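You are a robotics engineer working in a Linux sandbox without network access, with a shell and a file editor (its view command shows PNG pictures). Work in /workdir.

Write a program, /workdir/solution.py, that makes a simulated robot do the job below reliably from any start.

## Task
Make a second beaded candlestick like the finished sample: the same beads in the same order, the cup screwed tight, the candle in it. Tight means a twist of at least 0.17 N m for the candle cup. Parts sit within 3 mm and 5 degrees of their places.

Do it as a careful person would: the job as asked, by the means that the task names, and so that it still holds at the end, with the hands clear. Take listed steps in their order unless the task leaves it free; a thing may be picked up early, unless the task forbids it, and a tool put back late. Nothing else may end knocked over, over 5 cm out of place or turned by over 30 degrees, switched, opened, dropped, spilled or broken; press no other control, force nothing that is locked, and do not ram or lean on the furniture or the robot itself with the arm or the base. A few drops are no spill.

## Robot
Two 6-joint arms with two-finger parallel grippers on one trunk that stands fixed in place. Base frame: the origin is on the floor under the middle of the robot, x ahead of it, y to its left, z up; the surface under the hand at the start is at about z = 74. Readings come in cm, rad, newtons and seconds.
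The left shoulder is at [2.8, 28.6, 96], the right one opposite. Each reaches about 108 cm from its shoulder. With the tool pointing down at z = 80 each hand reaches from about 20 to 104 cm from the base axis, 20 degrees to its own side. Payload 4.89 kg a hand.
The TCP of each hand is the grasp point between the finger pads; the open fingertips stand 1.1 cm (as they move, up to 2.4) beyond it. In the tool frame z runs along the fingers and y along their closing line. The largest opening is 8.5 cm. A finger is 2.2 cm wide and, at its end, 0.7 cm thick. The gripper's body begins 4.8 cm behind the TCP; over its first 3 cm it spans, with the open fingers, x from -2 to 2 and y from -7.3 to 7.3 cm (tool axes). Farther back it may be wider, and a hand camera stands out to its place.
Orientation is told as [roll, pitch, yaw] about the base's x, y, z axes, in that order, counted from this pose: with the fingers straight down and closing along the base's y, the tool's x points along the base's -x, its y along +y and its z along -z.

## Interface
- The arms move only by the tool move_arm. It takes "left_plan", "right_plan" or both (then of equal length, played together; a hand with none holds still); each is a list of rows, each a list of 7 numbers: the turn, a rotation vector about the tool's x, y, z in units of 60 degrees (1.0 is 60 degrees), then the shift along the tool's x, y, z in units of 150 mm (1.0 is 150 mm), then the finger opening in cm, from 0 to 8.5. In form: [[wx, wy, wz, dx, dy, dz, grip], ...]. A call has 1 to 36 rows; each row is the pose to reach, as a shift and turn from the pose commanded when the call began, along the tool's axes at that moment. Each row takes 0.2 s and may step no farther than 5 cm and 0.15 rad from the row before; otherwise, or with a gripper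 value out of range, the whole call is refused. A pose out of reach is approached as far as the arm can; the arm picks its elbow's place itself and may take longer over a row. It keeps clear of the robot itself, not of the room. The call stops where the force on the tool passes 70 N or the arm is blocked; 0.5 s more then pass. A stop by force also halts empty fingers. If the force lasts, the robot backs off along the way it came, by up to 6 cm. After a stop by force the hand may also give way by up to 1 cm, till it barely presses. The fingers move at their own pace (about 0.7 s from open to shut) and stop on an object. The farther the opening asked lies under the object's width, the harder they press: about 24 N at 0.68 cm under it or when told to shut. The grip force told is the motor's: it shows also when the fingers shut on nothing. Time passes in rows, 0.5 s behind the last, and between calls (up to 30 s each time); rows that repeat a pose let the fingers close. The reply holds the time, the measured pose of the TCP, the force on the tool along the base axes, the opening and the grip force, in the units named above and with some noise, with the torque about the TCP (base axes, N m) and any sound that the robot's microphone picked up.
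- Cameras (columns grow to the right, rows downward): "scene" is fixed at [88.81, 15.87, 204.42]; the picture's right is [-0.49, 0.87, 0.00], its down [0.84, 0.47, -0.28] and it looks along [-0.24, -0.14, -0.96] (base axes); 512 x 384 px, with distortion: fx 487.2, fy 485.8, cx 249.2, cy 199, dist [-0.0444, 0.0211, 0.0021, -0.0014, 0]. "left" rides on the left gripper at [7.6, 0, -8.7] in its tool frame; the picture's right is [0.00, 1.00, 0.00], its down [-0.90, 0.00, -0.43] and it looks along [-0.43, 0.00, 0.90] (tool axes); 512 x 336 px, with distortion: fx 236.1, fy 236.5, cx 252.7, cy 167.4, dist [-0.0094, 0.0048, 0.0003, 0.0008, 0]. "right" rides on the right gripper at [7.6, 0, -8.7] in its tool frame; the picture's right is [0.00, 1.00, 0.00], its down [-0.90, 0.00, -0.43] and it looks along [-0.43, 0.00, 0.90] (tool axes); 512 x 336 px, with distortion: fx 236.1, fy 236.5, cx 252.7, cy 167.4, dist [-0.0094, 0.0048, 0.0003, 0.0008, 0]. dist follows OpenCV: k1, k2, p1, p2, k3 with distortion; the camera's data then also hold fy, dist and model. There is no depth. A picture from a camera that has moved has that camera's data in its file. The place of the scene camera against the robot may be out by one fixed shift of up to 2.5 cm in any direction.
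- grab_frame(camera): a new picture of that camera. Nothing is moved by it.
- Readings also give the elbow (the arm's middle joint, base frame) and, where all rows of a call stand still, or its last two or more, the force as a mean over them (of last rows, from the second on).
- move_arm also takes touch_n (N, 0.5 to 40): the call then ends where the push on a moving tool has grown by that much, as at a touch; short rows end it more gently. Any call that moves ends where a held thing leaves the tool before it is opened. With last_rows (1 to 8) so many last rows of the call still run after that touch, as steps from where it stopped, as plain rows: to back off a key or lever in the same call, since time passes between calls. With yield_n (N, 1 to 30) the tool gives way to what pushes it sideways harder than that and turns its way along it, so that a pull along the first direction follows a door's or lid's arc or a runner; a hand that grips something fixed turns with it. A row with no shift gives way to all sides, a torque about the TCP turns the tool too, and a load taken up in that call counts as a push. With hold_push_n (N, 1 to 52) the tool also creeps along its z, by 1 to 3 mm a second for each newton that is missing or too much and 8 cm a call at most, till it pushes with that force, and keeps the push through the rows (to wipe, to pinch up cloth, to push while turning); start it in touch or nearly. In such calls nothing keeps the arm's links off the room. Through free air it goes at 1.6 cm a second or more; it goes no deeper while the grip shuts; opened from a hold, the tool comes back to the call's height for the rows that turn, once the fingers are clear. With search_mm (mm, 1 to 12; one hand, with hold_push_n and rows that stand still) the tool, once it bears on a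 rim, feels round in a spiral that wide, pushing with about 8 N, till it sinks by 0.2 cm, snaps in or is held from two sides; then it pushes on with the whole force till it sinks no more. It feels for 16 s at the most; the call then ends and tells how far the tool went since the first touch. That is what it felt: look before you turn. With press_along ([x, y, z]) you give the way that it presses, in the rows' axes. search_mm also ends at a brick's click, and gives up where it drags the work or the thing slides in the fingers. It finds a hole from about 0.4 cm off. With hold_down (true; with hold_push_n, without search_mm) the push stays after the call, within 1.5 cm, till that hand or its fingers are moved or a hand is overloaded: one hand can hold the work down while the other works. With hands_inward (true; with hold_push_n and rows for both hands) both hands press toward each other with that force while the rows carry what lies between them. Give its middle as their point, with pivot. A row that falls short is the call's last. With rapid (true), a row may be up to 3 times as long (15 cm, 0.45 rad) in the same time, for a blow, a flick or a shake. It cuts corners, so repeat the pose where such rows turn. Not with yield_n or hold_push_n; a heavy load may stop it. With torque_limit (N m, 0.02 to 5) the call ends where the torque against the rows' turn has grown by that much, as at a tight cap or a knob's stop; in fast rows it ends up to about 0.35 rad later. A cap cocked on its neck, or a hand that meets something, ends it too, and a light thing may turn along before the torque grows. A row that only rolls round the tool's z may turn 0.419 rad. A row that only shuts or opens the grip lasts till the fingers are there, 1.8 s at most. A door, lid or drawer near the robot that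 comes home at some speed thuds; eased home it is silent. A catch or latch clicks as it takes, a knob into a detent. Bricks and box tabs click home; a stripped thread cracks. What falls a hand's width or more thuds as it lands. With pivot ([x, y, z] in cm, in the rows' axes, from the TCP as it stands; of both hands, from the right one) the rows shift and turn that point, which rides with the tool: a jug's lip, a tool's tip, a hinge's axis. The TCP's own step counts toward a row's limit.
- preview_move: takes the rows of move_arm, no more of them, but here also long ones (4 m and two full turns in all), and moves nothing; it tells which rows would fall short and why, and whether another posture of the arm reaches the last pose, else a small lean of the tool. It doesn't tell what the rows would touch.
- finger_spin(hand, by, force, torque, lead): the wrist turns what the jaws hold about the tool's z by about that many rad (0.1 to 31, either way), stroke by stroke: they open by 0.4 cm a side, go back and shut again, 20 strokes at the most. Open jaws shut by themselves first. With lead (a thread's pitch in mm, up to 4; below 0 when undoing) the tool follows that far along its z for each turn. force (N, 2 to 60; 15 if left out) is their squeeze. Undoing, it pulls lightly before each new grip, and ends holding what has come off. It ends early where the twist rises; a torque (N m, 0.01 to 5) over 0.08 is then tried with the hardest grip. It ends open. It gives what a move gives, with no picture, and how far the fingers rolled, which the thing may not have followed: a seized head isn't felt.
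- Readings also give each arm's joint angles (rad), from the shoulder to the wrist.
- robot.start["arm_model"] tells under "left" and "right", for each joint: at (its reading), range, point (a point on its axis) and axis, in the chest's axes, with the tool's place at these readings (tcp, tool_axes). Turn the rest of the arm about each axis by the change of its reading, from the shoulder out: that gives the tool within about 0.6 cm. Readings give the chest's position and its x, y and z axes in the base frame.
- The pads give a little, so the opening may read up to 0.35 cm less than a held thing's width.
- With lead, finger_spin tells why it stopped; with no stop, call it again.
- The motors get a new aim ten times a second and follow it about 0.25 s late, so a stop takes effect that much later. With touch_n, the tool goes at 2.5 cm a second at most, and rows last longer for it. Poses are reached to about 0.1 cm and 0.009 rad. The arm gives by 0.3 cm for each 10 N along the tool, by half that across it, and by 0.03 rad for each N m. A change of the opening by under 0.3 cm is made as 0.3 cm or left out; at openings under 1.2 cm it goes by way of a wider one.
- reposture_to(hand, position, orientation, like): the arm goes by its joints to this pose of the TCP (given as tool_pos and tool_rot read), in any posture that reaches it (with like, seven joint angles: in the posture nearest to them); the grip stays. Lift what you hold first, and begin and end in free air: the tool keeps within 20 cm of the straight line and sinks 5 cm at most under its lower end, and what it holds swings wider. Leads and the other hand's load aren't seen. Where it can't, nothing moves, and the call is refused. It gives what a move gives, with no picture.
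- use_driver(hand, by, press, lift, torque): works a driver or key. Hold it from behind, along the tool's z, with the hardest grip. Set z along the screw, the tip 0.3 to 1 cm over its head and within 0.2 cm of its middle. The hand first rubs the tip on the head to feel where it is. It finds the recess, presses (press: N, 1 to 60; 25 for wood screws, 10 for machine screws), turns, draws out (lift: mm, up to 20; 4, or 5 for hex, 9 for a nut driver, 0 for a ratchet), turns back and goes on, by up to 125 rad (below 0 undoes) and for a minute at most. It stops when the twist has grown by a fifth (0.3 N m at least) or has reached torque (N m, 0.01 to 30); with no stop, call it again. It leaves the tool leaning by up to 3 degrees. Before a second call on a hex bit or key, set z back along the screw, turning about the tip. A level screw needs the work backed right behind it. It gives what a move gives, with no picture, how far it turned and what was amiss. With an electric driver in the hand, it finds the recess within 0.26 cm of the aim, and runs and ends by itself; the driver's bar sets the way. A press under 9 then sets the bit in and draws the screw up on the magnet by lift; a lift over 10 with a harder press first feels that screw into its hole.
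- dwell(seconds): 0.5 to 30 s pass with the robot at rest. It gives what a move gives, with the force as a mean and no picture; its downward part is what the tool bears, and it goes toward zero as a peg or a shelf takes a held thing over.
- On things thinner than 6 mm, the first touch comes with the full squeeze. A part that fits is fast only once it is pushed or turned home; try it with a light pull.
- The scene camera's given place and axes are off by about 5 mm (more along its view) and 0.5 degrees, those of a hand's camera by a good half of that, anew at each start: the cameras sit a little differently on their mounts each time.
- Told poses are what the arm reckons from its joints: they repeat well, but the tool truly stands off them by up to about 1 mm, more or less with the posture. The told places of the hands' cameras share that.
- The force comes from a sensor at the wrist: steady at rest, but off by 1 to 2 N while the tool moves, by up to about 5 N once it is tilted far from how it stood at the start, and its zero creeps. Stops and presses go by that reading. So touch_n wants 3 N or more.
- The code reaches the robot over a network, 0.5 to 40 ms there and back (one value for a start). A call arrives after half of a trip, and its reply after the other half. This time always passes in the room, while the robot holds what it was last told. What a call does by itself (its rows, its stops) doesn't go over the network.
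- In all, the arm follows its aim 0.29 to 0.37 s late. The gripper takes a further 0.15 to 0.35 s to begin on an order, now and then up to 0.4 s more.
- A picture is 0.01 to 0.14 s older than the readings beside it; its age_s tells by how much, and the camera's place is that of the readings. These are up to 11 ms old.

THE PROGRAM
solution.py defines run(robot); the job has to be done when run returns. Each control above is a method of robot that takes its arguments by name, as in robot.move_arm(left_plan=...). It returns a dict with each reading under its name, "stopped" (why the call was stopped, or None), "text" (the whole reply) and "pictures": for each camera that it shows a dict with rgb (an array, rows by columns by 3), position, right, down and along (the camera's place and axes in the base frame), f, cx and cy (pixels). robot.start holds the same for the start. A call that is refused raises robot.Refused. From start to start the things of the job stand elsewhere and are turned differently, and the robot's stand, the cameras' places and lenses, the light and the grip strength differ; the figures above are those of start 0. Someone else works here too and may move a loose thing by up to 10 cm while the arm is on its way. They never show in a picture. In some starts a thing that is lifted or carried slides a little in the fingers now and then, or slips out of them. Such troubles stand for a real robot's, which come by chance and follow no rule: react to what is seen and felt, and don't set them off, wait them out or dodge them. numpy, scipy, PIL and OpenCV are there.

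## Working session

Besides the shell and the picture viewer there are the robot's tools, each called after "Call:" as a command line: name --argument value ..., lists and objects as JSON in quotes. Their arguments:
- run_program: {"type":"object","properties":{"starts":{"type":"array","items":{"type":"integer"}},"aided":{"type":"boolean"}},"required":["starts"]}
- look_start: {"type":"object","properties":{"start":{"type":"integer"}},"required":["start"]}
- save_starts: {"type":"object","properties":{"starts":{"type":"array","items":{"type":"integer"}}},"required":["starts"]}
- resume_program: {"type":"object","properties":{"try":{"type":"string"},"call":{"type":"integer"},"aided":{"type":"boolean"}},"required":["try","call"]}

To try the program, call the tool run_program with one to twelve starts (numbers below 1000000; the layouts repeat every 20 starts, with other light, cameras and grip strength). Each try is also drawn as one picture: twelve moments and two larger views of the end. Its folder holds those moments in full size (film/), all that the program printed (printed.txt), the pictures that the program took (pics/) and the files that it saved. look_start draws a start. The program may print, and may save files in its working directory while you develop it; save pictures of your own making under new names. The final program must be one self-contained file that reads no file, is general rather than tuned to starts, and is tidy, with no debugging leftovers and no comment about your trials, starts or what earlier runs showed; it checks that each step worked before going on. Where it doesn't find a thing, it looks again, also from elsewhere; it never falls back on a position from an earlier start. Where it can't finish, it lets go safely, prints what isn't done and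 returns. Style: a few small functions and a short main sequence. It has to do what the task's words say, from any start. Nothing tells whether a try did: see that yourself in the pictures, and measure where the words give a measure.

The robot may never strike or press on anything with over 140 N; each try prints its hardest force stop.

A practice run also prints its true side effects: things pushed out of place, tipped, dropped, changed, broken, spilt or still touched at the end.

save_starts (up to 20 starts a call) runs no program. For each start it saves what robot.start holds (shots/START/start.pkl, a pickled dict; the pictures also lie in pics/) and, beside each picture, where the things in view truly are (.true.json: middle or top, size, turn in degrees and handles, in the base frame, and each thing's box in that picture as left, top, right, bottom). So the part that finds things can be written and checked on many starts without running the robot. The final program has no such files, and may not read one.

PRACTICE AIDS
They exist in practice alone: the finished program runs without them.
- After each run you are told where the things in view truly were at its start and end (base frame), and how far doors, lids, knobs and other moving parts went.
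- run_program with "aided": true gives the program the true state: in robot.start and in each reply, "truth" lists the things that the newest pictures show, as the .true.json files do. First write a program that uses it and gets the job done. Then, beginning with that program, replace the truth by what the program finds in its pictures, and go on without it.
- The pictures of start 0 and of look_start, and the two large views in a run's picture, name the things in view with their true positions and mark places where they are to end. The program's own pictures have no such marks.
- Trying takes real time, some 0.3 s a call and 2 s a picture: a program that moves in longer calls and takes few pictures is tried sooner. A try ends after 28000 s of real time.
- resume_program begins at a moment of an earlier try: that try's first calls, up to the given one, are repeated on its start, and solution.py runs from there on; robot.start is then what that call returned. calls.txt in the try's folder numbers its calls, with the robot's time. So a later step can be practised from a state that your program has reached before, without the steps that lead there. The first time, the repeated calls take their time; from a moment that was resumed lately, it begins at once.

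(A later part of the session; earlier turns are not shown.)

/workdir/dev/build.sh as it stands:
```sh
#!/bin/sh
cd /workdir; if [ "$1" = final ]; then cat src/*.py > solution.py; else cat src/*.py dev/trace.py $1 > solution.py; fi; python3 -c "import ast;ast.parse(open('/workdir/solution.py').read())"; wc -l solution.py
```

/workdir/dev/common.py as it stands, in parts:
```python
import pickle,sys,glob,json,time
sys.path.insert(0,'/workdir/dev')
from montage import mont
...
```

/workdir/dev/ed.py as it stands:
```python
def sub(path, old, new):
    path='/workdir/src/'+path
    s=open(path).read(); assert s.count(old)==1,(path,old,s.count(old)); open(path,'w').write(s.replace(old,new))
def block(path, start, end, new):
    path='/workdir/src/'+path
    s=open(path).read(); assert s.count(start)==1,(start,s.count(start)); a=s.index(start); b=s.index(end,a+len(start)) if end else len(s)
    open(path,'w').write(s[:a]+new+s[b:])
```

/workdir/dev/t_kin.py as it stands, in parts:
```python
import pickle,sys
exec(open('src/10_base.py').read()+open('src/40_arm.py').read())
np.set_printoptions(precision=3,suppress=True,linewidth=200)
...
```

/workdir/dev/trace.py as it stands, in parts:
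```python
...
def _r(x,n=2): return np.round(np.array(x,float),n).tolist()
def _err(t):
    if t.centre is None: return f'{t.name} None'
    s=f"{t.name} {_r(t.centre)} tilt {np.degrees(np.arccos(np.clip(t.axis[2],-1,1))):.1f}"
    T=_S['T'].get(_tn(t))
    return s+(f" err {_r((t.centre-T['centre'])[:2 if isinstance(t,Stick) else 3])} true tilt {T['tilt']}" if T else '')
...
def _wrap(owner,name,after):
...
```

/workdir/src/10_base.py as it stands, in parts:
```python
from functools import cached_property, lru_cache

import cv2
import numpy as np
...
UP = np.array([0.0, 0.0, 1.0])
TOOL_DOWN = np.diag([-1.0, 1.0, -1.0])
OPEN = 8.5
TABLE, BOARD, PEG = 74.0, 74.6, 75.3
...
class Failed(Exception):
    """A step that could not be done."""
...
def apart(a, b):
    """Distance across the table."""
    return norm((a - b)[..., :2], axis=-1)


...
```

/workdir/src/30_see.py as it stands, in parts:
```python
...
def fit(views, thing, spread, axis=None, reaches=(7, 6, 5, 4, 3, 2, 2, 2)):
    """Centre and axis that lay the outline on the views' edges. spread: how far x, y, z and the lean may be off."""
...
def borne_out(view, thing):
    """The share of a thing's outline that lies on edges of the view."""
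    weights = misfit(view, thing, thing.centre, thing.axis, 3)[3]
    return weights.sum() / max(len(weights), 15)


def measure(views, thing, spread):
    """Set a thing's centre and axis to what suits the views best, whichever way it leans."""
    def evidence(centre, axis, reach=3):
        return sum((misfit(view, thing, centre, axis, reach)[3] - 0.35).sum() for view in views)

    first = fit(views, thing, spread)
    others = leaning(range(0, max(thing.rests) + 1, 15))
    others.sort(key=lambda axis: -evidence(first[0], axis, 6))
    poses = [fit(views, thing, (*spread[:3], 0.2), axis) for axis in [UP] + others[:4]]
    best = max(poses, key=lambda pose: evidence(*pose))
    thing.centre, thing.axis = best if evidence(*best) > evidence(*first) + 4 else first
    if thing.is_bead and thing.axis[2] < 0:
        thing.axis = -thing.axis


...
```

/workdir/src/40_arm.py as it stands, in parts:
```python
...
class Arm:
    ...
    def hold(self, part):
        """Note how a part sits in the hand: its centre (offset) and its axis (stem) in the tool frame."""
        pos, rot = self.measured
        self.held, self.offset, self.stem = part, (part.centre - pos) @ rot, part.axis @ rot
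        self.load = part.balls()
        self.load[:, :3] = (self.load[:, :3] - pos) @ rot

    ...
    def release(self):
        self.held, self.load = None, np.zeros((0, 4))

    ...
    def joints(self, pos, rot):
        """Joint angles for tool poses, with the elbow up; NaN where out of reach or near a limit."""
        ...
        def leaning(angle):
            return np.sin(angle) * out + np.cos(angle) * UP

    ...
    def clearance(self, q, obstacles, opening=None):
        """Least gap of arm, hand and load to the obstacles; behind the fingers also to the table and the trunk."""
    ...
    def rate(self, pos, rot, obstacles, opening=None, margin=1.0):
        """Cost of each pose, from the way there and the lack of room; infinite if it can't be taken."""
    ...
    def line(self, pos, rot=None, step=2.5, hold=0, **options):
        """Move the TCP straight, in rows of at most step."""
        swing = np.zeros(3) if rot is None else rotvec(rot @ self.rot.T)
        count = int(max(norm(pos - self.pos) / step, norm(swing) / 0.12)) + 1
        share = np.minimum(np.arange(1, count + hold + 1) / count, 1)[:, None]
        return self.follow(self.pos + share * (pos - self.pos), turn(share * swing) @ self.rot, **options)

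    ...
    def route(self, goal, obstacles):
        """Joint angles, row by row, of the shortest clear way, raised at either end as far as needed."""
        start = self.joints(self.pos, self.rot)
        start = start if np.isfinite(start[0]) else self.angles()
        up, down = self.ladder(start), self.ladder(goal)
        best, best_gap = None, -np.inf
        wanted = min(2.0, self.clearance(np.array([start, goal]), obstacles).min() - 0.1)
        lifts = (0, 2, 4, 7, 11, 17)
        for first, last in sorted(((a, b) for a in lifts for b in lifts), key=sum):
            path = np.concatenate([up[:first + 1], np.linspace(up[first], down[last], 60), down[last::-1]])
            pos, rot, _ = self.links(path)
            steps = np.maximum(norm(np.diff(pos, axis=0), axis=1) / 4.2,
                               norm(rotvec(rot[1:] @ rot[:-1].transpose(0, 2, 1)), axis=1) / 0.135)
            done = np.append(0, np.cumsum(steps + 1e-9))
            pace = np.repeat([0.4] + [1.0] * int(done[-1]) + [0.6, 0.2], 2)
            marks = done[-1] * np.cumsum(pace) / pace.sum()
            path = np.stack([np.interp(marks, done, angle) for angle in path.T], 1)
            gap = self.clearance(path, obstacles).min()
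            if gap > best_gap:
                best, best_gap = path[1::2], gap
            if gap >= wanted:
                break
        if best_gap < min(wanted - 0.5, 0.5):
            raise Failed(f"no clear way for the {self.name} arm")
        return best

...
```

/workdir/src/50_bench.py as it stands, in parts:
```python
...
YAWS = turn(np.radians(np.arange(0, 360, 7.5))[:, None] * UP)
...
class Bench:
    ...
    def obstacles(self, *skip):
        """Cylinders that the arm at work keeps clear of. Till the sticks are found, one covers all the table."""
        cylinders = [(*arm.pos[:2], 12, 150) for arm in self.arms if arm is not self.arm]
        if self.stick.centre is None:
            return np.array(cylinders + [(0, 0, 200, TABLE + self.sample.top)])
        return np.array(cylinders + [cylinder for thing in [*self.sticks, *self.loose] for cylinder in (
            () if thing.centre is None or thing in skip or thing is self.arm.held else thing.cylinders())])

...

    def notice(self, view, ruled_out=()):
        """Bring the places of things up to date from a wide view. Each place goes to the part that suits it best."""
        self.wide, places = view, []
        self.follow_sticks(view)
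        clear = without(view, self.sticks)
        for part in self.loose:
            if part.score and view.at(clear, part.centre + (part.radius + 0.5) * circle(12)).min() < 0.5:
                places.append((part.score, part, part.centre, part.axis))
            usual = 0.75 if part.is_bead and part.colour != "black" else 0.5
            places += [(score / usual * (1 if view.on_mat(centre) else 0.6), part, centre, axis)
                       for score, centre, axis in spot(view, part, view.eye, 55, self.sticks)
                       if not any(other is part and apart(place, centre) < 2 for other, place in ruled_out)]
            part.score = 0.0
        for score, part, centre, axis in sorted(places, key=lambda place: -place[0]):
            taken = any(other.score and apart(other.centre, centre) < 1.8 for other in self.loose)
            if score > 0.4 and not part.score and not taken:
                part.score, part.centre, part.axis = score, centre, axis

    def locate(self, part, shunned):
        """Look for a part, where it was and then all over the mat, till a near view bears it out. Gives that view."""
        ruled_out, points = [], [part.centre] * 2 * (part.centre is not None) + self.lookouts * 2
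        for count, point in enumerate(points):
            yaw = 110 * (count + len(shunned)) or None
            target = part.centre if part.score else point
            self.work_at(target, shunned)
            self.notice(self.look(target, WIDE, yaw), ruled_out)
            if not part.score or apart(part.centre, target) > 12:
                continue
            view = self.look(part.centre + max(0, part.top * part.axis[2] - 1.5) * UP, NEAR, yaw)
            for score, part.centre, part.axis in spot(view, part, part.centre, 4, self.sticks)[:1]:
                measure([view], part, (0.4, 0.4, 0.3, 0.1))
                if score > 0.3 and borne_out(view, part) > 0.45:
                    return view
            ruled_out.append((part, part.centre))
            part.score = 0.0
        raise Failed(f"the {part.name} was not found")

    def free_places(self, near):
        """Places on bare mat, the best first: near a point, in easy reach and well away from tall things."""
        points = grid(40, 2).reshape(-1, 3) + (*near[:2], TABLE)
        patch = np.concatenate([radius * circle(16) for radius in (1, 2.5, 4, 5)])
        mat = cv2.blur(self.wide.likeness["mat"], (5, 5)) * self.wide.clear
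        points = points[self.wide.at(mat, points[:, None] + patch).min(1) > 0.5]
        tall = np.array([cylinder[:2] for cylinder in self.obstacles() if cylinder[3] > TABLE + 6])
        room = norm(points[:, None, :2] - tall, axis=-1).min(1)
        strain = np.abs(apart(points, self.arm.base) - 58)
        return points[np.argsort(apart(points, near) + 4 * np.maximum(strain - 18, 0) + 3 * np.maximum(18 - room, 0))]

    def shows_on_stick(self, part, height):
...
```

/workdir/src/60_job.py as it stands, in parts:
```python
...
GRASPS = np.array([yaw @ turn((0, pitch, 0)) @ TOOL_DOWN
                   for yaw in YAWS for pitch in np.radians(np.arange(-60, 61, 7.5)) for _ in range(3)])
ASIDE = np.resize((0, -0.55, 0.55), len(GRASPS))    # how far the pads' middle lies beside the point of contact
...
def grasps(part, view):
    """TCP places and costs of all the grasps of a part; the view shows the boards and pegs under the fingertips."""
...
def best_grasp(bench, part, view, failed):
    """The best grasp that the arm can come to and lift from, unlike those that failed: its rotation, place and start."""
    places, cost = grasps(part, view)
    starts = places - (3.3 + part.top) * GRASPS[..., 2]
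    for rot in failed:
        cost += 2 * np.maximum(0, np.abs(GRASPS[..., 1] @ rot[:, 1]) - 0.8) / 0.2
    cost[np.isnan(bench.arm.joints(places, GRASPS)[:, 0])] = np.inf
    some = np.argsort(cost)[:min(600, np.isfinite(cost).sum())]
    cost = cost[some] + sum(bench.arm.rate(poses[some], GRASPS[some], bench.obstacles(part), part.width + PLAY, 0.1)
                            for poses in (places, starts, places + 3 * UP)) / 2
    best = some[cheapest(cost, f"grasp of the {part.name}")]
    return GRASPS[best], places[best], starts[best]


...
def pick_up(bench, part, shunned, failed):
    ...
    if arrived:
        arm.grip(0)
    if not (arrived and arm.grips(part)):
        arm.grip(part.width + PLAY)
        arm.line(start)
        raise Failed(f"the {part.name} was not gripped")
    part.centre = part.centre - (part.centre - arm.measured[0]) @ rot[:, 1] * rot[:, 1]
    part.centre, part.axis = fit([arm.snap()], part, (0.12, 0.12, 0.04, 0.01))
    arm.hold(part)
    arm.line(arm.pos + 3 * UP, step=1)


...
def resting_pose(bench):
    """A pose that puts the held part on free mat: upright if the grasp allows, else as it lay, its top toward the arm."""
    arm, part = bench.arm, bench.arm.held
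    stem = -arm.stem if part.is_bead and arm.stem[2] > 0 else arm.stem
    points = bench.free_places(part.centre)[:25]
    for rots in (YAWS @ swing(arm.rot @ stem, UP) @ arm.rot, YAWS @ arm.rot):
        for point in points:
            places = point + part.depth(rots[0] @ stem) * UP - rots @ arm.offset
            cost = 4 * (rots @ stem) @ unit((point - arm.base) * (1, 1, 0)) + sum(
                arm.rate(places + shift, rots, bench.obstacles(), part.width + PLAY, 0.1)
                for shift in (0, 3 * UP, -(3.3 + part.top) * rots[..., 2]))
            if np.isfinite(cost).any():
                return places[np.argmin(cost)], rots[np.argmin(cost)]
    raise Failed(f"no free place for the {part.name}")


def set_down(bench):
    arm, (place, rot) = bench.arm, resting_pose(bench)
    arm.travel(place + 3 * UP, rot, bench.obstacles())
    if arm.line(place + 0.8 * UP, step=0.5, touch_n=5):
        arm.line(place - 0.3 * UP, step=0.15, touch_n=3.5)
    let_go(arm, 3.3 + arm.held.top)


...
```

```bash
cd /workdir && cat > /tmp/dbg.py <<'EOF'

def _d(r,b,p,v,f):
    pl,c=grasps(p,v); k=np.where((np.abs(GRASPS[:,2,2])>.9999)&(ASIDE==0))[0][::8]
    q=b.arm.joints(pl[k],GRASPS[k])
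    return _r(c[k]),_r(pl[k][0]),_r(q[0]),_r(b.arm.clearance(q,b.obstacles(p),4.9)),[_r(o) for o in b.obstacles(p) if norm(o[:2]-p.centre[:2])<12]
_wrap(None,'best_grasp',_d)
_wrap(None,'spot',lambda r,v,t,a,s,*k:s==4 and str([(round(x[0],2),_r(x[1])) for x in r]))
_wrap(None,'borne_out',lambda r,v,t:'barrel' in t.name and (r,_err(t)))
EOF
dev/build.sh /tmp/dbg.py; export OMP_NUM_THREADS=1; for n in 19 13; do timeout 200 python3 dev/fake.py $n 2>&1 | tail -1 & done; wait; grep -m6 "best_grasp" /tmp/fake/19/notes.txt | tail -2| cut -c1-460; grep -A4 "yellow small bead DONE" /tmp/fake/13/notes.txt | cut -c1-200
```

```text
1198 solution.py
19 stack 0 clock 252 cpu 14 pics 49 calls 180
13 stack 10 clock 695 cpu 28 pics 116 calls 366
  57.2 c39 p15 best_grasp ('yaw 53 pitch 22 off', [-0.55, 0.0, 1.97])
  57.2 c39 p15 best_grasp ([1.2, 1.2, 1.2, 1.2, 1.2, 1.2], [74.62, -17.98, 76.42], [0.15, 0.81, 1.43, 2.25, 1.57, 0.15], [-6.37, -6.37, -6.37, nan, -6.37, -6.37], [[72.28, -7.57, 1.14, 76.07]])
 156.8 c101 p35 add yellow small bead DONE

 162.6 c105 p37 spot [(np.float64(0.57), [46.55, -26.18, 75.56])]
 162.6 c105 p37 borne_out (np.float64(0.3833152452386838), 'white barrel bead [46.54, -26.17, 75.56] tilt 27.3 err [0.04, 0.03, 0.36] true tilt 90')
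 291.8 c154 p56 locate FAILED the white barrel bead was not found
```

```bash
cd /workdir && python3 - <<'EOF'
import sys; sys.path.insert(0,'/workdir/dev')
from ed import *
sub('30_see.py','''    others = leaning(range(0, max(thing.rests) + 1, 15))
    others.sort(key=lambda axis: -evidence(first[0], axis, 6))
    poses = [fit(views, thing, (*spread[:3], 0.2), axis) for axis in [UP] + others[:4]]
''','''    others = [max(leaning([tilt]), key=lambda axis: evidence(first[0], axis, 6))
              for tilt in range(0, max(thing.rests) + 1, 18)]
    poses = [fit(views, thing, (*spread[:3], 0.2), axis) for axis in others]
''')
sub('50_bench.py','if score > 0.3 and borne_out(view, part) > 0.45:','if score > 0.25 and borne_out(view, part) > 0.4:')
sub('50_bench.py','''                       if not any(other is part and apart(place, centre) < 2 for other, place in ruled_out)]''','''                       if sum(other is part and apart(place, centre) < 2 for other, place in doubted) < 2]''')
s=open('/workdir/src/50_bench.py').read().replace('ruled_out','doubted'); open('/workdir/src/50_bench.py','w').write(s)
sub('60_job.py','''    points = bench.free_places(part.centre)[:25]
''','''    points = [point for point in bench.free_places(part.centre)[:80] if np.isfinite(
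        arm.rate(point + 2.4 * UP, YAWS[::4] @ TOOL_DOWN, bench.obstacles(), OPEN)).sum() > 3][:25]
''')
EOF
sed -n '/def joints/,/return np.where/p' src/40_arm.py | head -8; dev/build.sh; export OMP_NUM_THREADS=1; python3 dev/t7.py; seq 0 19 | xargs -P2 -I{} sh -c 'timeout 200 python3 dev/fake.py {} 2>&1 | grep -v "^ " | uniq -c | tr -s " \n" " " | cut -c1-400'
```

```text
    def joints(self, pos, rot):
        """Joint angles for tool poses, with the elbow up; NaN where out of reach or near a limit."""
        x, z = rot[..., 0], rot[..., 2]
        wrist = pos - self.tool * z - self.base
        with np.errstate(invalid="ignore"):
            azimuth = np.arctan2(wrist[..., 1], wrist[..., 0]) - np.arcsin(self.across[2] / norm(wrist[..., :2], axis=-1))
            out = np.stack([np.cos(azimuth), np.sin(azimuth), 0 * azimuth], -1)
            across = np.cross(UP, out)
1191 solution.py

 100 black disc bead 0 4.7 3.3 [ 0.07  0.17 -0.  ] 
 100 pink disc bead 14 15.2 13.2 [-0.03  0.07  0.11] 
 100 cup 102 102.1 102.3 [ 0.03  0.18 -0.16] 122 btywppow [0.75 0.99 0.99 0.6  0.96 1.   0.94 0.47]

 122 black disc bead 16 16.4 9.9 [-0.02  0.03  0.06] 
 122 cup 102 102.2 102.7 [-0.1  -0.04  0.12] 
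 143 orange small bead 62 61.6 62.8 [ 0.05 -0.1   0.05] 
 166 black disc bead 0 4.0 2.2 [ 0.13 -0.06  0.09] 
 166 orange small bead 44 43.3 44.5 [-0.13 -0.13  0.07] 
 166 cup 102 103.6 103.2 [ 0.13 -0.04 -0.01] 188 btywppow [0.7  0.99 0.99 0.49 0.96 1.   0.92 0.52]
211 None [0.52 0.99 0.98 0.79 0.98 0.99 0.95 0.61]

 211 black disc bead 0 5.4 2.0 [ 0.07 -0.15  0.14] 
 211 pink disc bead 22 20.0 19.2 [-0.02 -0.11  0.05] 
 211 cup 102 101.5 101.2 [ 0.06 -0.14 -0.02] 
 232 white disc bead 14 14.0 13.5 [-0.09  0.02  0.02] 
 257 yellow small bead 81 76.2 75.9 [0.05 0.   0.12] 
 257 cup 102 101.3 101.4 [-0.05 -0.04 -0.1 ] 
black disc bead      8 mean [ 0.04 -0.03  0.06] rms [0.07 0.11 0.07 3.54 3.78] min [0.35 0.73 0.67 0.63] 0.64
white disc bead      8 mean [-0.04 -0.01  0.11] rms [0.07 0.04 0.12 1.3  1.81] min [0.62 0.91 0.89 0.67] 0.65
pink disc bead       8 mean [-0.02  0.    0.1 ] rms [0.05 0.09 0.11 1.77 2.36] min [0.66 0.71 0.57 0.69] 0.65
teal round bead      8 mean [-0.05 -0.03  0.14] rms [0.07 0.07 0.15 2.12 2.15] min [0.7  0.9  0.87 0.59] 0.6
purple round bead    8 mean [0.04 0.01 0.05] rms [0.08 0.1  0.09 2.18 2.72] min [0.68 0.78 0.77 0.64] 0.59
yellow small bead    8 mean [-0.04  0.01  0.12] rms [0.07 0.05 0.12 2.89 2.75] min [0.67 0.88 0.84 0.72] 0.54
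orange small bead    8 mean [-0.03 -0.02  0.08] rms [0.07 0.08 0.1  2.22 1.94] min [0.68 0.88 0.87 0.55] 0.54
white barrel bead    8 mean [ 0.04 -0.02 -0.02] rms [0.07 0.08 0.07 1.82 2.  ] min [0.59 0.91 0.89 0.72] 0.58
cup                  8 mean [ 0.01 -0.02 -0.  ] rms [0.07 0.11 0.09 1.35 1.39] min [0.42 0.63 0.6  0.54] 1.64
candle               8 mean [ 0.03  0.04 -0.  ] rms [0.11 0.09 0.05 1.55 0.49] min [0.38 0.97 0.95 0.65] 0.68
 1 Done. 1 1 stack 10 clock 512 cpu 21 pics 90 calls 293 
 1 Trying again: the right arm was stopped on its way. 1 Done. 1 0 stack 10 clock 581 cpu 24 pics 96 calls 320 
 1 Done. 1 3 stack 10 clock 497 cpu 19 pics 88 calls 282 
 1 Done. 1 2 stack 10 clock 560 cpu 22 pics 96 calls 317 
 1 Done. 1 4 stack 10 clock 440 cpu 16 pics 79 calls 254 
 1 Done. 1 5 stack 10 clock 490 cpu 19 pics 88 calls 282 
 1 Done. 1 6 stack 10 clock 520 cpu 20 pics 92 calls 298 
 1 Done. 1 7 stack 10 clock 567 cpu 20 pics 96 calls 319 
 1 Done. 1 8 stack 10 clock 444 cpu 17 pics 79 calls 254 
 1 Done. 1 9 stack 10 clock 471 cpu 18 pics 84 calls 266 
 1 Done. 1 10 stack 10 clock 521 cpu 20 pics 93 calls 300 
 1 Trying again: the left arm was stopped on its way. 1 Done. 1 11 stack 10 clock 497 cpu 20 pics 87 calls 287 
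 1 Done. 1 12 stack 10 clock 518 cpu 20 pics 92 calls 298 
 1 Done. 1 13 stack 10 clock 528 cpu 21 pics 92 calls 299 
 9 Trying again: no free place for the pink disc bead. 1 Not done: the pink disc bead is not on the stick. 1 ^^^^^^^^^^ 1 Failed: no free place for the pink disc bead 1 1 14 stack 4 clock 206 cpu 11 pics 46 calls 136 
 1 Done. 1 15 stack 10 clock 539 cpu 23 pics 96 calls 315 
 1 Done. 1 16 stack 10 clock 550 cpu 23 pics 92 calls 303 
 8 Trying again: the left arm was stopped on its way. 1 Not done: the cup is not on the stick. 1 ^^^^^^^^ 1 Failed: the left arm was stopped on its way 1 1 17 stack 8 clock 430 cpu 24 pics 90 calls 300 
 1 Done. 1 18 stack 10 clock 566 cpu 29 pics 101 calls 332 
 1 Done. 1 19 stack 10 clock 525 cpu 22 pics 91 calls 292 
```

```bash
cd /workdir && for n in 0 11 17 14; do echo == $n; grep -m1 -B4 -A1 "FAILED" /tmp/fake/$n/notes.txt | cut -c1-200; done
```

```text
== 0
 393.8 c259 p81 measure ('cup [57.05, -45.3, 75.84] tilt 102.1 err [-0.02, -0.02, 0.04] true tilt 102', [0.93, 0.93])
 393.8 c259 p81 best_grasp ('yaw -165 pitch 53 off', [1.01, 0.06, 2.47])
 399.8 c264 p82 pick_up ('cup [57.05, -45.23, 75.83] tilt 102.0 err [-0.01, -0.0, -2.97] true tilt 102', 'offset', [1.01, 0.0, 2.48], 'stem', [-0.76, -0.05, -0.65], 2.78)
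 401.3 c265 p82    STOP move_arm touch
 401.3 c265 p82 set_down FAILED the right arm was stopped on its way
 410.8 c270 p82 let_go [46.21, -36.99, 81.47]
== 11
 310.4 c226 p72 measure ('cup [67.01, -6.68, 75.8] tilt 101.8 err [0.01, 0.02, -0.0] true tilt 102', [0.83, 0.79])
 310.4 c226 p72 best_grasp ('yaw -30 pitch -38 off', [-1.19, -0.03, 2.18])
 316.4 c231 p73 pick_up ('cup [67.01, -6.63, 75.78] tilt 101.8 err [-0.02, 0.02, -3.02] true tilt 102', 'offset', [-1.16, 0.01, 2.18], 'stem', [0.9, 0.03, -0.43], 2.78)
 318.3 c232 p73    STOP move_arm touch
 318.3 c232 p73 set_down FAILED the left arm was stopped on its way
 329.0 c237 p73 let_go [51.54, -16.64, 80.03]
== 17
 416.3 c286 p89 measure ('cup [67.39, 4.18, 75.78] tilt 101.7 err [0.01, -0.04, -0.02] true tilt 102', [0.86, 0.78])
 416.3 c286 p89 best_grasp ('yaw -38 pitch -38 off', [-1.18, -0.08, 2.18])
 422.3 c291 p90 pick_up ('cup [67.42, 4.24, 75.76] tilt 101.6 err [0.01, -0.02, -3.03] true tilt 102', 'offset', [-1.16, -0.01, 2.19], 'stem', [0.9, 0.06, -0.44], 2.78)
 424.2 c292 p90    STOP move_arm touch
 424.2 c292 p90 set_down FAILED the left arm was stopped on its way
 424.9 c293 p90    STOP move_arm touch
== 14
 199.1 c129 p44 best_grasp ('yaw -45 pitch 0 off', [0.0, 0.0, 1.52])
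 200.8 c131 p45 measure ('pink disc bead [84.72, -1.83, 74.92] tilt 13.6 err [0.02, -0.03, -0.08] true tilt 14', [0.95, 0.96])
 200.8 c131 p45 best_grasp ('yaw -45 pitch 0 off', [0.0, 0.0, 1.52])
 206.2 c136 p46 pick_up ('pink disc bead [84.72, -1.84, 74.91] tilt 13.7 err [0.03, -0.03, -3.09] true tilt 14', 'offset', [-0.01, -0.0, 1.53], 'stem', [-0.2, -0.13, -0.97], 3.686)
 206.2 c136 p46 set_down FAILED no free place for the pink disc bead
 206.2 c136 p46 set_down FAILED no free place for the pink disc bead
```

```bash
cd /workdir && python3 - <<'EOF'
import sys; sys.path.insert(0,'/workdir/dev')
from ed import *
sub('40_arm.py','''            gap = self.clearance(path, obstacles).min()
''','''            sag = min(pos[0, 2], pos[-1, 2], TABLE + 12) - pos[:, 2].min()
            gap = min(self.clearance(path, obstacles).min(), 2.5 - 3 * sag)
''')
sub('60_job.py','''    points = [point for point in bench.free_places(part.centre)[:80] if np.isfinite(
        arm.rate(point + 2.4 * UP, YAWS[::4] @ TOOL_DOWN, bench.obstacles(), OPEN)).sum() > 3][:25]
''','''    points = bench.free_places(part.centre)
''')
sub('60_job.py','''    raise Failed(f"no free place for the {part.name}")''','''    return arm.picked_at''')
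sub('60_job.py','''upright if the grasp allows, else as it lay, its top toward the arm."""''','''upright if the grasp allows, else as it lay, its top toward the arm.
    Where no place is free, the pose in which it was picked up."""''')
sub('60_job.py','''    arm.hold(part)
    arm.line(arm.pos + 3 * UP, step=1)''','''    arm.hold(part)
    arm.picked_at = arm.pos, arm.rot
    arm.line(arm.pos + LIFT, step=1)''')
s=open('/workdir/src/60_job.py').read().replace('3 * UP, -(3.3','LIFT, -(3.3').replace('places + 3 * UP','places + LIFT').replace('place + 3 * UP','place + LIFT').replace('AIMS = ','LIFT = 4 * UP\nAIMS = '); open('/workdir/src/60_job.py','w').write(s)
sub('40_arm.py','''        self.held, self.load = None, np.zeros((0, 4))''','''        self.held, self.load, self.picked_at = None, np.zeros((0, 4)), None''')
sub('50_bench.py','''        """Places on bare mat, the best first: near a point, in easy reach and well away from tall things."""''','''        """The best places on bare mat: near a point, well away from tall things and in easy reach from above."""''')
sub('50_bench.py','''        return points[np.argsort(apart(points, near) + 4 * np.maximum(strain - 18, 0) + 3 * np.maximum(18 - room, 0))]
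''','''        cost = apart(points, near) + 4 * np.maximum(strain - 18, 0) + 3 * np.maximum(18 - room, 0)
        return list(islice((point for point in points[np.argsort(cost)] if np.isfinite(
            self.arm.rate(point + 2.4 * UP, YAWS[::4] @ TOOL_DOWN, self.obstacles(), OPEN)).sum() > 3), 25))
''')
sub('10_base.py','from functools import cached_property, lru_cache\n','from functools import cached_property, lru_cache\nfrom itertools import islice\n')
EOF
dev/build.sh; export OMP_NUM_THREADS=1; for s in 0 1 2; do echo 0 2 6 10 11 13 14 17 18 | tr ' ' '\n' | xargs -P2 -I{} sh -c "timeout 200 python3 dev/fake.py {} ${s}00 2>&1 | grep -v '^ ' | uniq -c | tr -s ' \n' ' ' | cut -c1-400"; done
```

```text
1197 solution.py
 1 Done. 1 2 stack 10 clock 563 cpu 25 pics 96 calls 318 
 1 Done. 1 0 stack 10 clock 581 cpu 26 pics 96 calls 319 
 1 Done. 1 10 stack 10 clock 524 cpu 23 pics 93 calls 300 
 1 Done. 1 6 stack 10 clock 523 cpu 24 pics 92 calls 298 
 1 Done. 1 11 stack 10 clock 498 cpu 23 pics 87 calls 286 
 1 Done. 1 13 stack 10 clock 532 cpu 23 pics 92 calls 299 
 1 Done. 1 14 stack 10 clock 513 cpu 22 pics 88 calls 285 
 1 Done. 1 17 stack 10 clock 607 cpu 29 pics 104 calls 346 
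 1 Done. 1 18 stack 10 clock 571 cpu 28 pics 101 calls 332 
 1 Done. 1 2 stack 10 clock 561 cpu 25 pics 96 calls 317 
 10 Trying again: no grasp of the cup. 1 Not done: the cup is not on the stick. 1 0 stack 8 clock 492 cpu 27 pics 96 calls 293 
 1 Done. 1 10 stack 10 clock 525 cpu 23 pics 93 calls 300 
 1 Trying again: the cup was not gripped. 1 Done. 1 6 stack 10 clock 554 cpu 27 pics 95 calls 310 
 1 Done. 1 11 stack 10 clock 502 cpu 23 pics 87 calls 286 
 1 Done. 1 13 stack 10 clock 563 cpu 25 pics 96 calls 315 
 1 Done. 1 14 stack 10 clock 513 cpu 21 pics 88 calls 285 
 1 Done. 1 17 stack 10 clock 608 cpu 29 pics 104 calls 346 
 1 Done. 1 18 stack 10 clock 562 cpu 27 pics 97 calls 316 
 1 Done. 1 0 stack 10 clock 555 cpu 24 pics 92 calls 303 
 1 Done. 1 2 stack 10 clock 560 cpu 25 pics 96 calls 317 
 1 Done. 1 10 stack 10 clock 525 cpu 23 pics 93 calls 300 
 1 Done. 1 6 stack 10 clock 553 cpu 27 pics 96 calls 315 
 1 Done. 1 11 stack 10 clock 521 cpu 26 pics 91 calls 302 
 1 Done. 1 13 stack 10 clock 564 cpu 26 pics 96 calls 315 
 1 Done. 1 14 stack 10 clock 515 cpu 22 pics 88 calls 285 
 1 Done. 1 17 stack 10 clock 610 cpu 29 pics 104 calls 346 
 1 Done. 1 18 stack 10 clock 557 cpu 27 pics 97 calls 317 
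```

```bash
cd /workdir
dev/build.sh
```

```text
1197 solution.py
```

Call:
run_program --starts '[500,503,508,510,512,513,517,519]' --aided true

```text
start 500: the program ran to its end; ended at 732 s after 384 calls; force stops 0; side effects: none; picture: runs/013_start500/film.png
truly, at the start (base frame, cm): bare candlestick foot middle [63.4, -6.4, 83.3], turned 100.0 degrees; black disc bead middle [52.6, -14.0, 75.2], turned 26.0 degrees; teal round bead middle [91.7, 12.8, 75.2], turned 23.0 degrees; small yellow bead middle [71.8, 8.2, 75.5], turned -50.0 degrees; white barrel bead middle [54.7, -32.1, 75.3], turned -136.0 degrees; pink disc bead middle [85.0, 15.6, 75.0], turned -110.0 degrees; purple round bead middle [48.2, -11.3, 75.8], turned 45.0 degrees; small orange bead middle [84.4, -5.3, 74.9], turned 149.0 degrees; white disc bead middle [76.2, 20.7, 75.2], turned -136.0 degrees; candle middle [53.0, -26.2, 78.9], turned 45.0 degrees; candle cup middle [65.0, -25.4, 75.8], turned -117.0 degrees; finished sample candlestick middle [69.2, -31.8, 88.0], turned -148.0 degrees; red round bead middle [76.3, 7.0, 75.8], turned 45.0 degrees; beige bead board middle [78.8, 9.5, 74.6], turned -135.0 degrees; small green bead middle [48.0, -21.3, 75.5], turned 45.0 degrees; grey bead board middle [50.6, -18.8, 75.0], turned -135.0 degrees
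truly, at the end (base frame, cm): bare candlestick foot middle [63.4, -6.4, 83.3], turned 100.0 degrees; black disc bead middle [63.4, -6.4, 77.0], turned 28.0 degrees; teal round bead middle [63.5, -6.4, 78.9], turned -44.0 degrees; small yellow bead middle [63.4, -6.4, 81.1], turned -61.0 degrees; pink disc bead middle [63.4, -6.4, 85.3], turned -174.0 degrees; purple round bead middle [63.4, -6.4, 87.2], turned 48.0 degrees; white disc bead middle [63.4, -6.4, 91.0], turned 177.0 degrees; candle middle [53.0, -26.2, 78.9], turned 45.0 degrees; candle cup middle [64.8, -25.5, 75.8], turned -116.0 degrees
Trying again: the stick could not be measured.
Trying again: the stick could not be measured.
Trying again: no grasp of the cup.
Trying again: no grasp of the cup.
Trying again: no grasp of the cup.
Trying again: no grasp of the cup.
Trying again: no grasp of the cup.
Trying again: no grasp of the cup.
Trying again: no grasp of the cup.
Trying again: no grasp of the cup.
Trying again: no grasp of the cup.
Trying again: the cup was not gripped.
Not done: the cup is not on the stick.

start 503: the program ran to its end; ended at 679 s after 341 calls; force stops 0; side effects: none; picture: runs/013_start503/film.png
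truly, at the start (base frame, cm): bare candlestick foot middle [67.2, -1.1, 83.3], turned -68.0 degrees; black disc bead middle [53.7, -9.2, 75.2], turned 45.0 degrees; teal round bead middle [94.1, 18.2, 75.2], turned -2.0 degrees; small yellow bead middle [71.4, 19.0, 75.5], turned 45.0 degrees; white barrel bead middle [43.6, -6.2, 75.9], turned 11.0 degrees; pink disc bead middle [81.8, 30.0, 74.6], turned 166.0 degrees; purple round bead middle [51.6, -3.0, 75.8], turned 169.0 degrees; small orange bead middle [85.8, 5.0, 75.1], turned 126.0 degrees; white disc bead middle [89.3, 22.4, 74.6], turned -29.0 degrees; candle middle [53.6, -19.3, 78.9], turned 45.0 degrees; candle cup middle [59.6, -15.0, 76.4], turned 22.0 degrees; finished sample candlestick middle [76.3, -19.9, 88.0], turned -101.0 degrees; small green bead middle [48.6, -14.3, 75.5], turned 45.0 degrees; grey bead board middle [51.1, -11.8, 75.0], turned -135.0 degrees; red round bead middle [76.3, 14.1, 75.8], turned 45.0 degrees; beige bead board middle [78.8, 16.6, 74.6], turned -135.0 degrees
truly, at the end (base frame, cm): bare candlestick foot middle [67.2, -1.1, 83.3], turned -68.0 degrees; black disc bead middle [67.2, -1.1, 77.0], turned 40.0 degrees; teal round bead middle [67.2, -1.1, 78.9], turned -53.0 degrees; small yellow bead middle [67.2, -1.1, 81.1], turned 42.0 degrees; white barrel bead middle [67.1, -1.1, 83.4], turned 36.0 degrees; pink disc bead middle [67.2, -1.1, 85.3], turned 149.0 degrees; purple round bead middle [67.2, -1.1, 87.2], turned 173.0 degrees; small orange bead middle [67.2, -1.2, 89.4], turned 79.0 degrees; white disc bead middle [67.1, -1.1, 91.0], turned -58.0 degrees; candle middle [67.2, -1.1, 97.5], turned 60.0 degrees; candle cup middle [67.2, -1.1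, 93.5], turned -151.0 degrees
Done.

start 508: the program ran to its end; ended at 518 s after 259 calls; force stops 0; side effects: none; picture: runs/013_start508/film.png
truly, at the start (base frame, cm): bare candlestick foot middle [47.4, 36.1, 83.3], turned -84.0 degrees; black disc bead middle [42.0, 22.3, 75.2], turned 120.0 degrees; teal round bead middle [35.5, 59.7, 75.8], turned 37.0 degrees; small yellow bead middle [31.7, 67.1, 74.9], turned -55.0 degrees; white barrel bead middle [59.7, 17.7, 75.3], turned -124.0 degrees; pink disc bead middle [47.0, 59.6, 75.2], turned -157.0 degrees; purple round bead middle [37.0, 21.1, 75.8], turned 90.0 degrees; small orange bead middle [33.6, 51.1, 75.5], turned 0.0 degrees; white disc bead middle [46.7, 69.1, 74.6], turned -102.0 degrees; candle middle [51.0, 13.9, 78.9], turned 90.0 degrees; candle cup middle [53.8, 23.5, 76.4], turned 166.0 degrees; small green bead middle [44.0, 13.9, 75.5], turned 90.0 degrees; grey bead board middle [44.0, 17.5, 75.0], turned -90.0 degrees; finished sample candlestick middle [69.5, 29.5, 88.0], turned -101.0 degrees; crank handle middle [56.5, 87.9, 75.9], turned -90.0 degrees
truly, at the end (base frame, cm): bare candlestick foot middle [47.4, 36.1, 83.3], turned -85.0 degrees; black disc bead middle [47.4, 36.0, 77.0], turned 137.0 degrees; teal round bead middle [47.4, 36.1, 78.9], turned 10.0 degrees; small yellow bead middle [47.3, 36.1, 81.1], turned -114.0 degrees; white barrel bead middle [47.4, 36.1, 83.4], turned -115.0 degrees; pink disc bead middle [47.4, 36.1, 85.3], turned 178.0 degrees; purple round bead middle [47.4, 36.2, 87.2], turned 107.0 degrees; small orange bead middle [47.5, 36.1, 89.4], turned -67.0 degrees; white disc bead middle [47.4, 36.1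, 91.0], turned -148.0 degrees; candle middle [47.3, 36.1, 97.5], turned 90.0 degrees; candle cup middle [47.4, 36.1, 93.5], turned 167.0 degrees; beige bead board middle [44.2, 56.9, 74.6], turned -88.0 degrees; red round bead middle [44.3, 53.3, 75.8], turned 92.0 degrees; crank handle middle [56.5, 87.9, 75.9], turned -90.0 degrees
Done.

start 510: the program ran to its end; ended at 601 s after 303 calls; force stops 0; side effects: none; picture: runs/013_start510/film.png
truly, at the start (base frame, cm): bare candlestick foot middle [68.3, 11.4, 83.3], turned 6.0 degrees; black disc bead middle [56.6, 1.5, 75.2], turned 45.0 degrees; teal round bead middle [102.5, 21.0, 75.4], turned 38.0 degrees; small yellow bead middle [79.3, 12.1, 75.1], turned 92.0 degrees; white barrel bead middle [47.6, -11.0, 75.3], turned -1.0 degrees; pink disc bead middle [92.5, 30.6, 74.6], turned 163.0 degrees; purple round bead middle [54.5, 8.0, 75.8], turned -174.0 degrees; small orange bead middle [66.3, 30.0, 74.9], turned 168.0 degrees; white disc bead middle [84.1, 35.4, 75.2], turned 108.0 degrees; candle middle [56.5, -8.6, 78.9], turned 45.0 degrees; candle cup middle [64.3, -6.2, 76.4], turned 173.0 degrees; finished sample candlestick middle [75.6, -13.9, 88.0], turned -162.0 degrees; small green bead middle [51.5, -3.6, 75.5], turned 45.0 degrees; grey bead board middle [54.1, -1.1, 75.0], turned -135.0 degrees; red round bead middle [80.4, 24.6, 75.8], turned 41.0 degrees; beige bead board middle [83.1, 27.0, 74.6], turned -139.0 degrees
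truly, at the end (base frame, cm): bare candlestick foot middle [68.2, 11.4, 83.3], turned 6.0 degrees; black disc bead middle [68.2, 11.5, 77.0], turned 68.0 degrees; teal round bead middle [68.2, 11.3, 78.9], turned -54.0 degrees; small yellow bead middle [68.2, 11.4, 81.1], turned 56.0 degrees; white barrel bead middle [68.2, 11.4, 83.4], turned 28.0 degrees; pink disc bead middle [68.2, 11.4, 85.3], turned 123.0 degrees; purple round bead middle [68.2, 11.3, 87.2], turned -164.0 degrees; small orange bead middle [68.2, 11.3, 89.4], turned 152.0 degrees; white disc bead middle [68.2, 11.4, 91.0], turned 107.0 degrees; candle middle [68.2, 11.4, 97.5], turned 45.0 degrees; candle cup middle [68.2, 11.4, 93.5], turned 143.0 degrees
Done.

start 512: the program ran to its end; ended at 1170 s after 590 calls; force stops 0; side effects: none; picture: runs/013_start512/film.png
truly, at the start (base frame, cm): bare candlestick foot middle [73.4, -0.5, 83.3], turned -97.0 degrees; black disc bead middle [60.5, -8.5, 75.2], turned 46.0 degrees; teal round bead middle [87.9, 16.7, 75.8], turned 53.0 degrees; small yellow bead middle [74.1, 18.2, 75.5], turned 132.0 degrees; white barrel bead middle [53.2, -9.4, 75.9], turned 131.0 degrees; pink disc bead middle [99.9, 19.1, 74.6], turned 32.0 degrees; purple round bead middle [54.6, -2.4, 75.8], turned -41.0 degrees; small orange bead middle [88.3, 9.1, 75.5], turned 45.0 degrees; white disc bead middle [87.1, 27.8, 75.0], turned 84.0 degrees; candle middle [60.6, -18.6, 78.9], turned 46.0 degrees; candle cup middle [65.6, -13.4, 76.4], turned 46.0 degrees; red round bead middle [83.4, 14.1, 75.8], turned 45.0 degrees; finished sample candlestick middle [76.1, -22.8, 88.0], turned -147.0 degrees; beige bead board middle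 [85.9, 16.6, 74.6], turned -135.0 degrees; small green bead middle [55.5, -13.7, 75.5], turned 46.0 degrees; grey bead board middle [58.0, -11.1, 75.0], turned -134.0 degrees
truly, at the end (base frame, cm): bare candlestick foot middle [80.6, -6.1, 83.3], turned -166.0 degrees; black disc bead middle [80.6, -6.2, 77.0], turned -41.0 degrees; teal round bead middle [80.6, -6.1, 78.9], turned 29.0 degrees; small yellow bead middle [80.7, -6.1, 81.1], turned -118.0 degrees; white barrel bead middle [80.7, -6.1, 83.4], turned -1.0 degrees; pink disc bead middle [80.6, -6.2, 85.3], turned -13.0 degrees; purple round bead middle [80.6, -6.2, 87.2], turned 13.0 degrees; small orange bead middle [80.7, -6.1, 89.4], turned 15.0 degrees; white disc bead middle [80.6, -6.1, 91.0], turned 79.0 degrees; candle middle [80.6, -6.2, 97.5], turned 1.0 degrees; candle cup middle [80.6, -6.1, 93.5], turned 47.0 degrees
Trying again: the stick could not be measured.
Trying again: the stick could not be measured.
Trying again: the stick could not be measured.
Trying again: the stick could not be measured.
Trying again: the stick could not be measured.
Trying again: the stick could not be measured.
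Done.

start 513: the program ran to its end; ended at 876 s after 459 calls; force stops 0; side effects: none; picture: runs/013_start513/film.png
truly, at the start (base frame, cm): bare candlestick foot middle [60.5, 1.0, 83.3], turned 16.0 degrees; black disc bead middle [50.1, -10.8, 75.2], turned 46.0 degrees; teal round bead middle [89.4, 13.6, 75.2], turned 83.0 degrees; small yellow bead middle [76.4, -0.4, 74.9], turned 140.0 degrees; white barrel bead middle [46.5, -26.2, 75.2], turned 137.0 degrees; pink disc bead middle [78.2, 17.9, 75.2], turned -34.0 degrees; purple round bead middle [45.1, -5.9, 75.8], turned 46.0 degrees; small orange bead middle [77.7, 5.6, 75.5], turned 45.0 degrees; white disc bead middle [68.9, 20.7, 75.2], turned 9.0 degrees; candle middle [50.2, -20.8, 78.9], turned 46.0 degrees; candle cup middle [62.9, -19.0, 75.8], turned 53.0 degrees; finished sample candlestick middle [70.2, -26.1, 88.0], turned -110.0 degrees; red round bead middle [72.8, 10.5, 75.8], turned 45.0 degrees; beige bead board middle [75.3, 13.1, 74.6], turned -135.0 degrees; small green bead middle [45.1, -16.0, 75.5], turned 46.0 degrees; grey bead board middle [47.6, -13.4, 75.0], turned -134.0 degrees
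truly, at the end (base frame, cm): bare candlestick foot middle [60.4, 1.0, 83.3], turned 10.0 degrees; black disc bead middle [60.4, 1.0, 77.0], turned 53.0 degrees; teal round bead middle [60.4, 1.0, 78.9], turned 14.0 degrees; small yellow bead middle [60.5, 1.0, 81.1], turned 64.0 degrees; white barrel bead middle [60.4, 1.0, 83.4], turned 157.0 degrees; pink disc bead middle [60.5, 1.1, 85.3], turned 111.0 degrees; purple round bead middle [60.5, 1.0, 87.2], turned 50.0 degrees; small orange bead middle [60.4, 1.1, 89.4], turned 41.0 degrees; white disc bead middle [60.4, 1.1, 91.0], turned -27.0 degrees; candle middle [60.4, 1.0, 97.5], turned 55.0 degrees; candle cup middle [60.4, 1.0, 93.5], turned -6.0 degrees
Trying again: the yellow small bead is not where it was seen.
Trying again: the stick could not be measured.
Trying again: the stick could not be measured.
Done.

start 517: the program ran to its end; ended at 831 s after 465 calls; force stops 0; side effects: none; picture: runs/013_start517/film.png
truly, at the start (base frame, cm): bare candlestick foot middle [79.2, 2.9, 83.3], turned -115.0 degrees; black disc bead middle [65.5, -2.1, 75.2], turned 19.0 degrees; teal round bead middle [102.6, 22.7, 75.2], turned 20.0 degrees; small yellow bead middle [76.8, 21.8, 75.1], turned 27.0 degrees; white barrel bead middle [49.9, -14.1, 75.3], turned -143.0 degrees; pink disc bead middle [90.2, 33.8, 74.6], turned 40.0 degrees; purple round bead middle [59.3, 2.3, 75.8], turned 76.0 degrees; small orange bead middle [93.9, 8.4, 75.5], turned 37.0 degrees; white disc bead middle [90.9, 20.6, 75.2], turned 137.0 degrees; candle middle [63.6, -15.6, 78.9], turned 45.0 degrees; candle cup middle [75.3, -5.8, 75.8], turned -52.0 degrees; finished sample candlestick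 middle [78.9, -21.5, 88.0], turned -165.0 degrees; small green bead middle [58.6, -10.7, 75.5], turned 45.0 degrees; grey bead board middle [61.2, -8.1, 75.0], turned -135.0 degrees
truly, at the end (base frame, cm): bare candlestick foot middle [79.1, 2.9, 83.3], turned -118.0 degrees; black disc bead middle [79.2, 2.9, 77.0], turned -29.0 degrees; teal round bead middle [79.1, 2.9, 78.9], turned -28.0 degrees; small yellow bead middle [79.2, 2.9, 81.1], turned -130.0 degrees; white barrel bead middle [79.1, 2.9, 83.4], turned -160.0 degrees; pink disc bead middle [79.1, 2.9, 85.3], turned -21.0 degrees; purple round bead middle [79.1, 2.9, 87.2], turned 47.0 degrees; small orange bead middle [79.1, 2.9, 89.4], turned -24.0 degrees; white disc bead middle [79.1, 2.9, 91.0], turned 150.0 degrees; candle middle [79.1, 2.8, 97.5], turned 150.0 degrees; candle cup middle [79.1, 2.9, 93.5], turned -134.0 degrees
Trying again: the orange small bead did not go on.
Done.

start 519: the program ran to its end; ended at 736 s after 366 calls; force stops 0; side effects: none; picture: runs/013_start519/film.png
truly, at the start (base frame, cm): bare candlestick foot middle [59.3, -8.8, 83.3], turned -41.0 degrees; black disc bead middle [54.6, -18.0, 75.0], turned -159.0 degrees; teal round bead middle [90.6, 7.2, 75.2], turned 144.0 degrees; small yellow bead middle [72.4, -7.5, 74.9], turned 52.0 degrees; white barrel bead middle [37.4, -30.0, 75.3], turned -148.0 degrees; pink disc bead middle [80.2, 11.0, 75.2], turned -50.0 degrees; purple round bead middle [40.8, -10.1, 75.2], turned 146.0 degrees; small orange bead middle [77.3, -1.4, 75.5], turned 44.0 degrees; white disc bead middle [68.7, 11.0, 75.2], turned 136.0 degrees; candle middle [50.5, -31.3, 78.9], turned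 43.0 degrees; candle cup middle [60.0, -25.6, 76.4], turned -169.0 degrees; red round bead middle [72.5, 3.7, 75.8], turned 44.0 degrees; beige bead board middle [75.1, 6.2, 74.6], turned -136.0 degrees; finished sample candlestick middle [67.3, -35.4, 88.0], turned -152.0 degrees; small green bead middle [45.7, -26.2, 75.5], turned 43.0 degrees; grey bead board middle [48.4, -23.7, 75.0], turned -137.0 degrees
truly, at the end (base frame, cm): bare candlestick foot middle [59.1, -8.7, 83.3], turned -46.0 degrees; black disc bead middle [59.1, -8.7, 77.0], turned -140.0 degrees; teal round bead middle [59.1, -8.7, 78.9], turned 76.0 degrees; small yellow bead middle [59.1, -8.7, 81.1], turned 47.0 degrees; white barrel bead middle [59.0, -8.7, 83.4], turned -154.0 degrees; pink disc bead middle [59.0, -8.7, 85.3], turned -89.0 degrees; purple round bead middle [59.1, -8.7, 87.2], turned 156.0 degrees; small orange bead middle [59.1, -8.7, 89.4], turned 30.0 degrees; white disc bead middle [59.1, -8.7, 91.0], turned 129.0 degrees; candle middle [59.1, -8.8, 97.5], turned 163.0 degrees; candle cup middle [59.1, -8.7, 93.5], turned 160.0 degrees
Trying again: the white barrel bead is not where it was seen.
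Trying again: the stick could not be measured.
Trying again: the stick could not be measured.
Done.
```

```bash
cd /workdir; for d in runs/013*; do echo "== $d"; grep -E "spin|STOP|MOVED" $d/notes.txt | cut -c1-330; grep heard $d/notes.txt | cut -c1-200 | awk '{$1=$2=$3="";print}' | sort | uniq -c; done; for d in runs/013*; do echo -n "$d: "; awk '/ feel /{match($0,/\], -?[0-9.]+, \[/); s=s" "substr($0,RSTART+3,RLENGTH-6)} /DONE/{s=s" |"} END{print s}' $d/notes.txt; done
```

```text
== runs/013_start500
      2    heard thud
== runs/013_start503
  45.5 c21 p9 follow_sticks ['MOVED', 'foot [67.11, -1.12, 74.0] tilt 0.0 err [-0.09, -0.02] true tilt 0', 'sample [77.14, -20.16, 74.0] tilt 0.0 err [0.84, -0.26] true tilt 0']
  64.8 c28 p12 follow_sticks ['MOVED', 'foot [67.11, -1.12, 74.0] tilt 0.0 err [-0.09, -0.02] true tilt 0', 'sample [75.93, -19.27, 74.0] tilt 0.0 err [-0.37, 0.63] true tilt 0']
 145.8 c76 p27 follow_sticks ['MOVED', 'foot [67.12, -1.1, 74.0] tilt 0.0 err [-0.08, -0.0] true tilt 0', 'sample [76.67, -20.78, 74.0] tilt 0.0 err [0.37, -0.88] true tilt 0']
 567.3 c313 p92    spin [] [67.2, -1.15, 96.52]
 634.2 c314 p92    STOP finger_spin the twist at the wrist rose to the torque asked for
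 634.2 c314 p92    spin [] [67.23, -1.19, 96.45]
      1    heard thud
== runs/013_start508
 426.6 c231 p71    spin [] [47.39, 36.09, 96.0]
 473.2 c232 p71    STOP finger_spin the twist at the wrist rose to the torque asked for
 473.2 c232 p71    spin [] [47.43, 36.12, 95.98]
      2    heard thud
== runs/013_start510
 510.0 c275 p84    spin [] [68.28, 11.37, 95.98]
 556.7 c276 p84    STOP finger_spin the twist at the wrist rose to the torque asked for
 556.7 c276 p84    spin [] [68.22, 11.42, 95.89]
      2    heard thud
== runs/013_start512
  25.6 c9 p3 follow_sticks ['MOVED', 'foot [80.34, -6.51, 74.0] tilt 0.0 err [-0.26, -0.31] true tilt 0', 'sample [76.01, -22.99, 74.0] tilt 0.0 err [-0.09, -0.19] true tilt 0']
1042.1 c537 p164    spin [] [80.64, -6.29, 95.91]
1083.5 c538 p164    STOP finger_spin the twist at the wrist rose to the torque asked for
1083.5 c538 p164    spin [] [80.61, -6.16, 95.76]
      2    heard thud
== runs/013_start513
 793.1 c431 p126    spin [] [60.38, 0.99, 96.08]
 829.9 c432 p126    STOP finger_spin the twist at the wrist rose to the torque asked for
 829.9 c432 p126    spin [] [60.47, 0.97, 95.98]
      2    heard thud
== runs/013_start517
 730.6 c433 p102    spin [] [79.13, 2.94, 96.06]
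 778.5 c434 p102    STOP finger_spin the twist at the wrist rose to the torque asked for
 778.5 c434 p102    spin [] [79.1, 2.87, 95.96]
      2    heard thud
== runs/013_start519
 508.5 c264 p83    spin [] [59.22, -8.84, 96.17]
 557.9 c265 p83    STOP finger_spin the twist at the wrist rose to the torque asked for
 557.9 c265 p83    spin [] [59.18, -8.79, 96.18]
      2    heard thud
runs/013_start500:  0.16 1.3 | 1.28 | 1.28 | 1.24 | 1.28 | 1.28 | 1.37 | 1.33 |
runs/013_start503:  1.32 | 1.28 | 1.32 | 1.28 | 1.31 | 1.3 | 0.06 0.03 -0.12 0.0 -0.12 0.53 1.24 | 1.23 | -0.2 0.05 | 1.99 |
runs/013_start508:  1.28 | 1.25 | 1.28 | 1.27 | 1.26 | 1.29 | 0.17 1.29 | 1.31 | -0.12 0.39 | 2.13 |
runs/013_start510:  1.3 | 1.38 | 1.25 | 1.31 | 1.3 | 1.3 | 1.29 | 0.05 1.32 | -0.15 0.37 | 2.07 |
runs/013_start512:  0.09 1.24 | -0.12 0.03 0.03 1.3 | -0.1 0.02 0.11 1.28 | 0.05 1.31 | 1.28 | 1.3 | -0.08 -0.01 0.06 1.25 | 1.19 | -0.2 0.3 | 0.04 0.13 -0.12 -0.12 -0.05 -0.02 1.99 |
runs/013_start513:  1.28 | 1.38 | 0.11 0.11 0.04 0.0 -0.05 1.22 | 1.27 | 1.27 | 1.27 | 1.3 | 1.26 | -0.17 0.0 -0.18 -0.15 -0.2 -0.01 0.3 | 2.07 |
runs/013_start517:  1.3 | 1.34 | 1.3 | 1.3 | 0.17 1.23 | 1.27 | -0.59 -0.59 -0.58 -0.54 -0.49 -0.58 -0.6 -0.59 -0.58 -0.59 -0.57 -0.28 -0.34 -0.27 -0.55 -0.54 -0.58 -0.59 -0.59 1.3 | 1.29 | -0.08 -0.1 -0.1 -0.1 -0.11 -0.11 0.42 | 2.02 |
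runs/013_start519:  1.27 | 1.29 | 1.24 | 1.29 | 1.28 | 1.23 | 1.29 | 1.3 | -0.18 0.34 | 2.1 |
```

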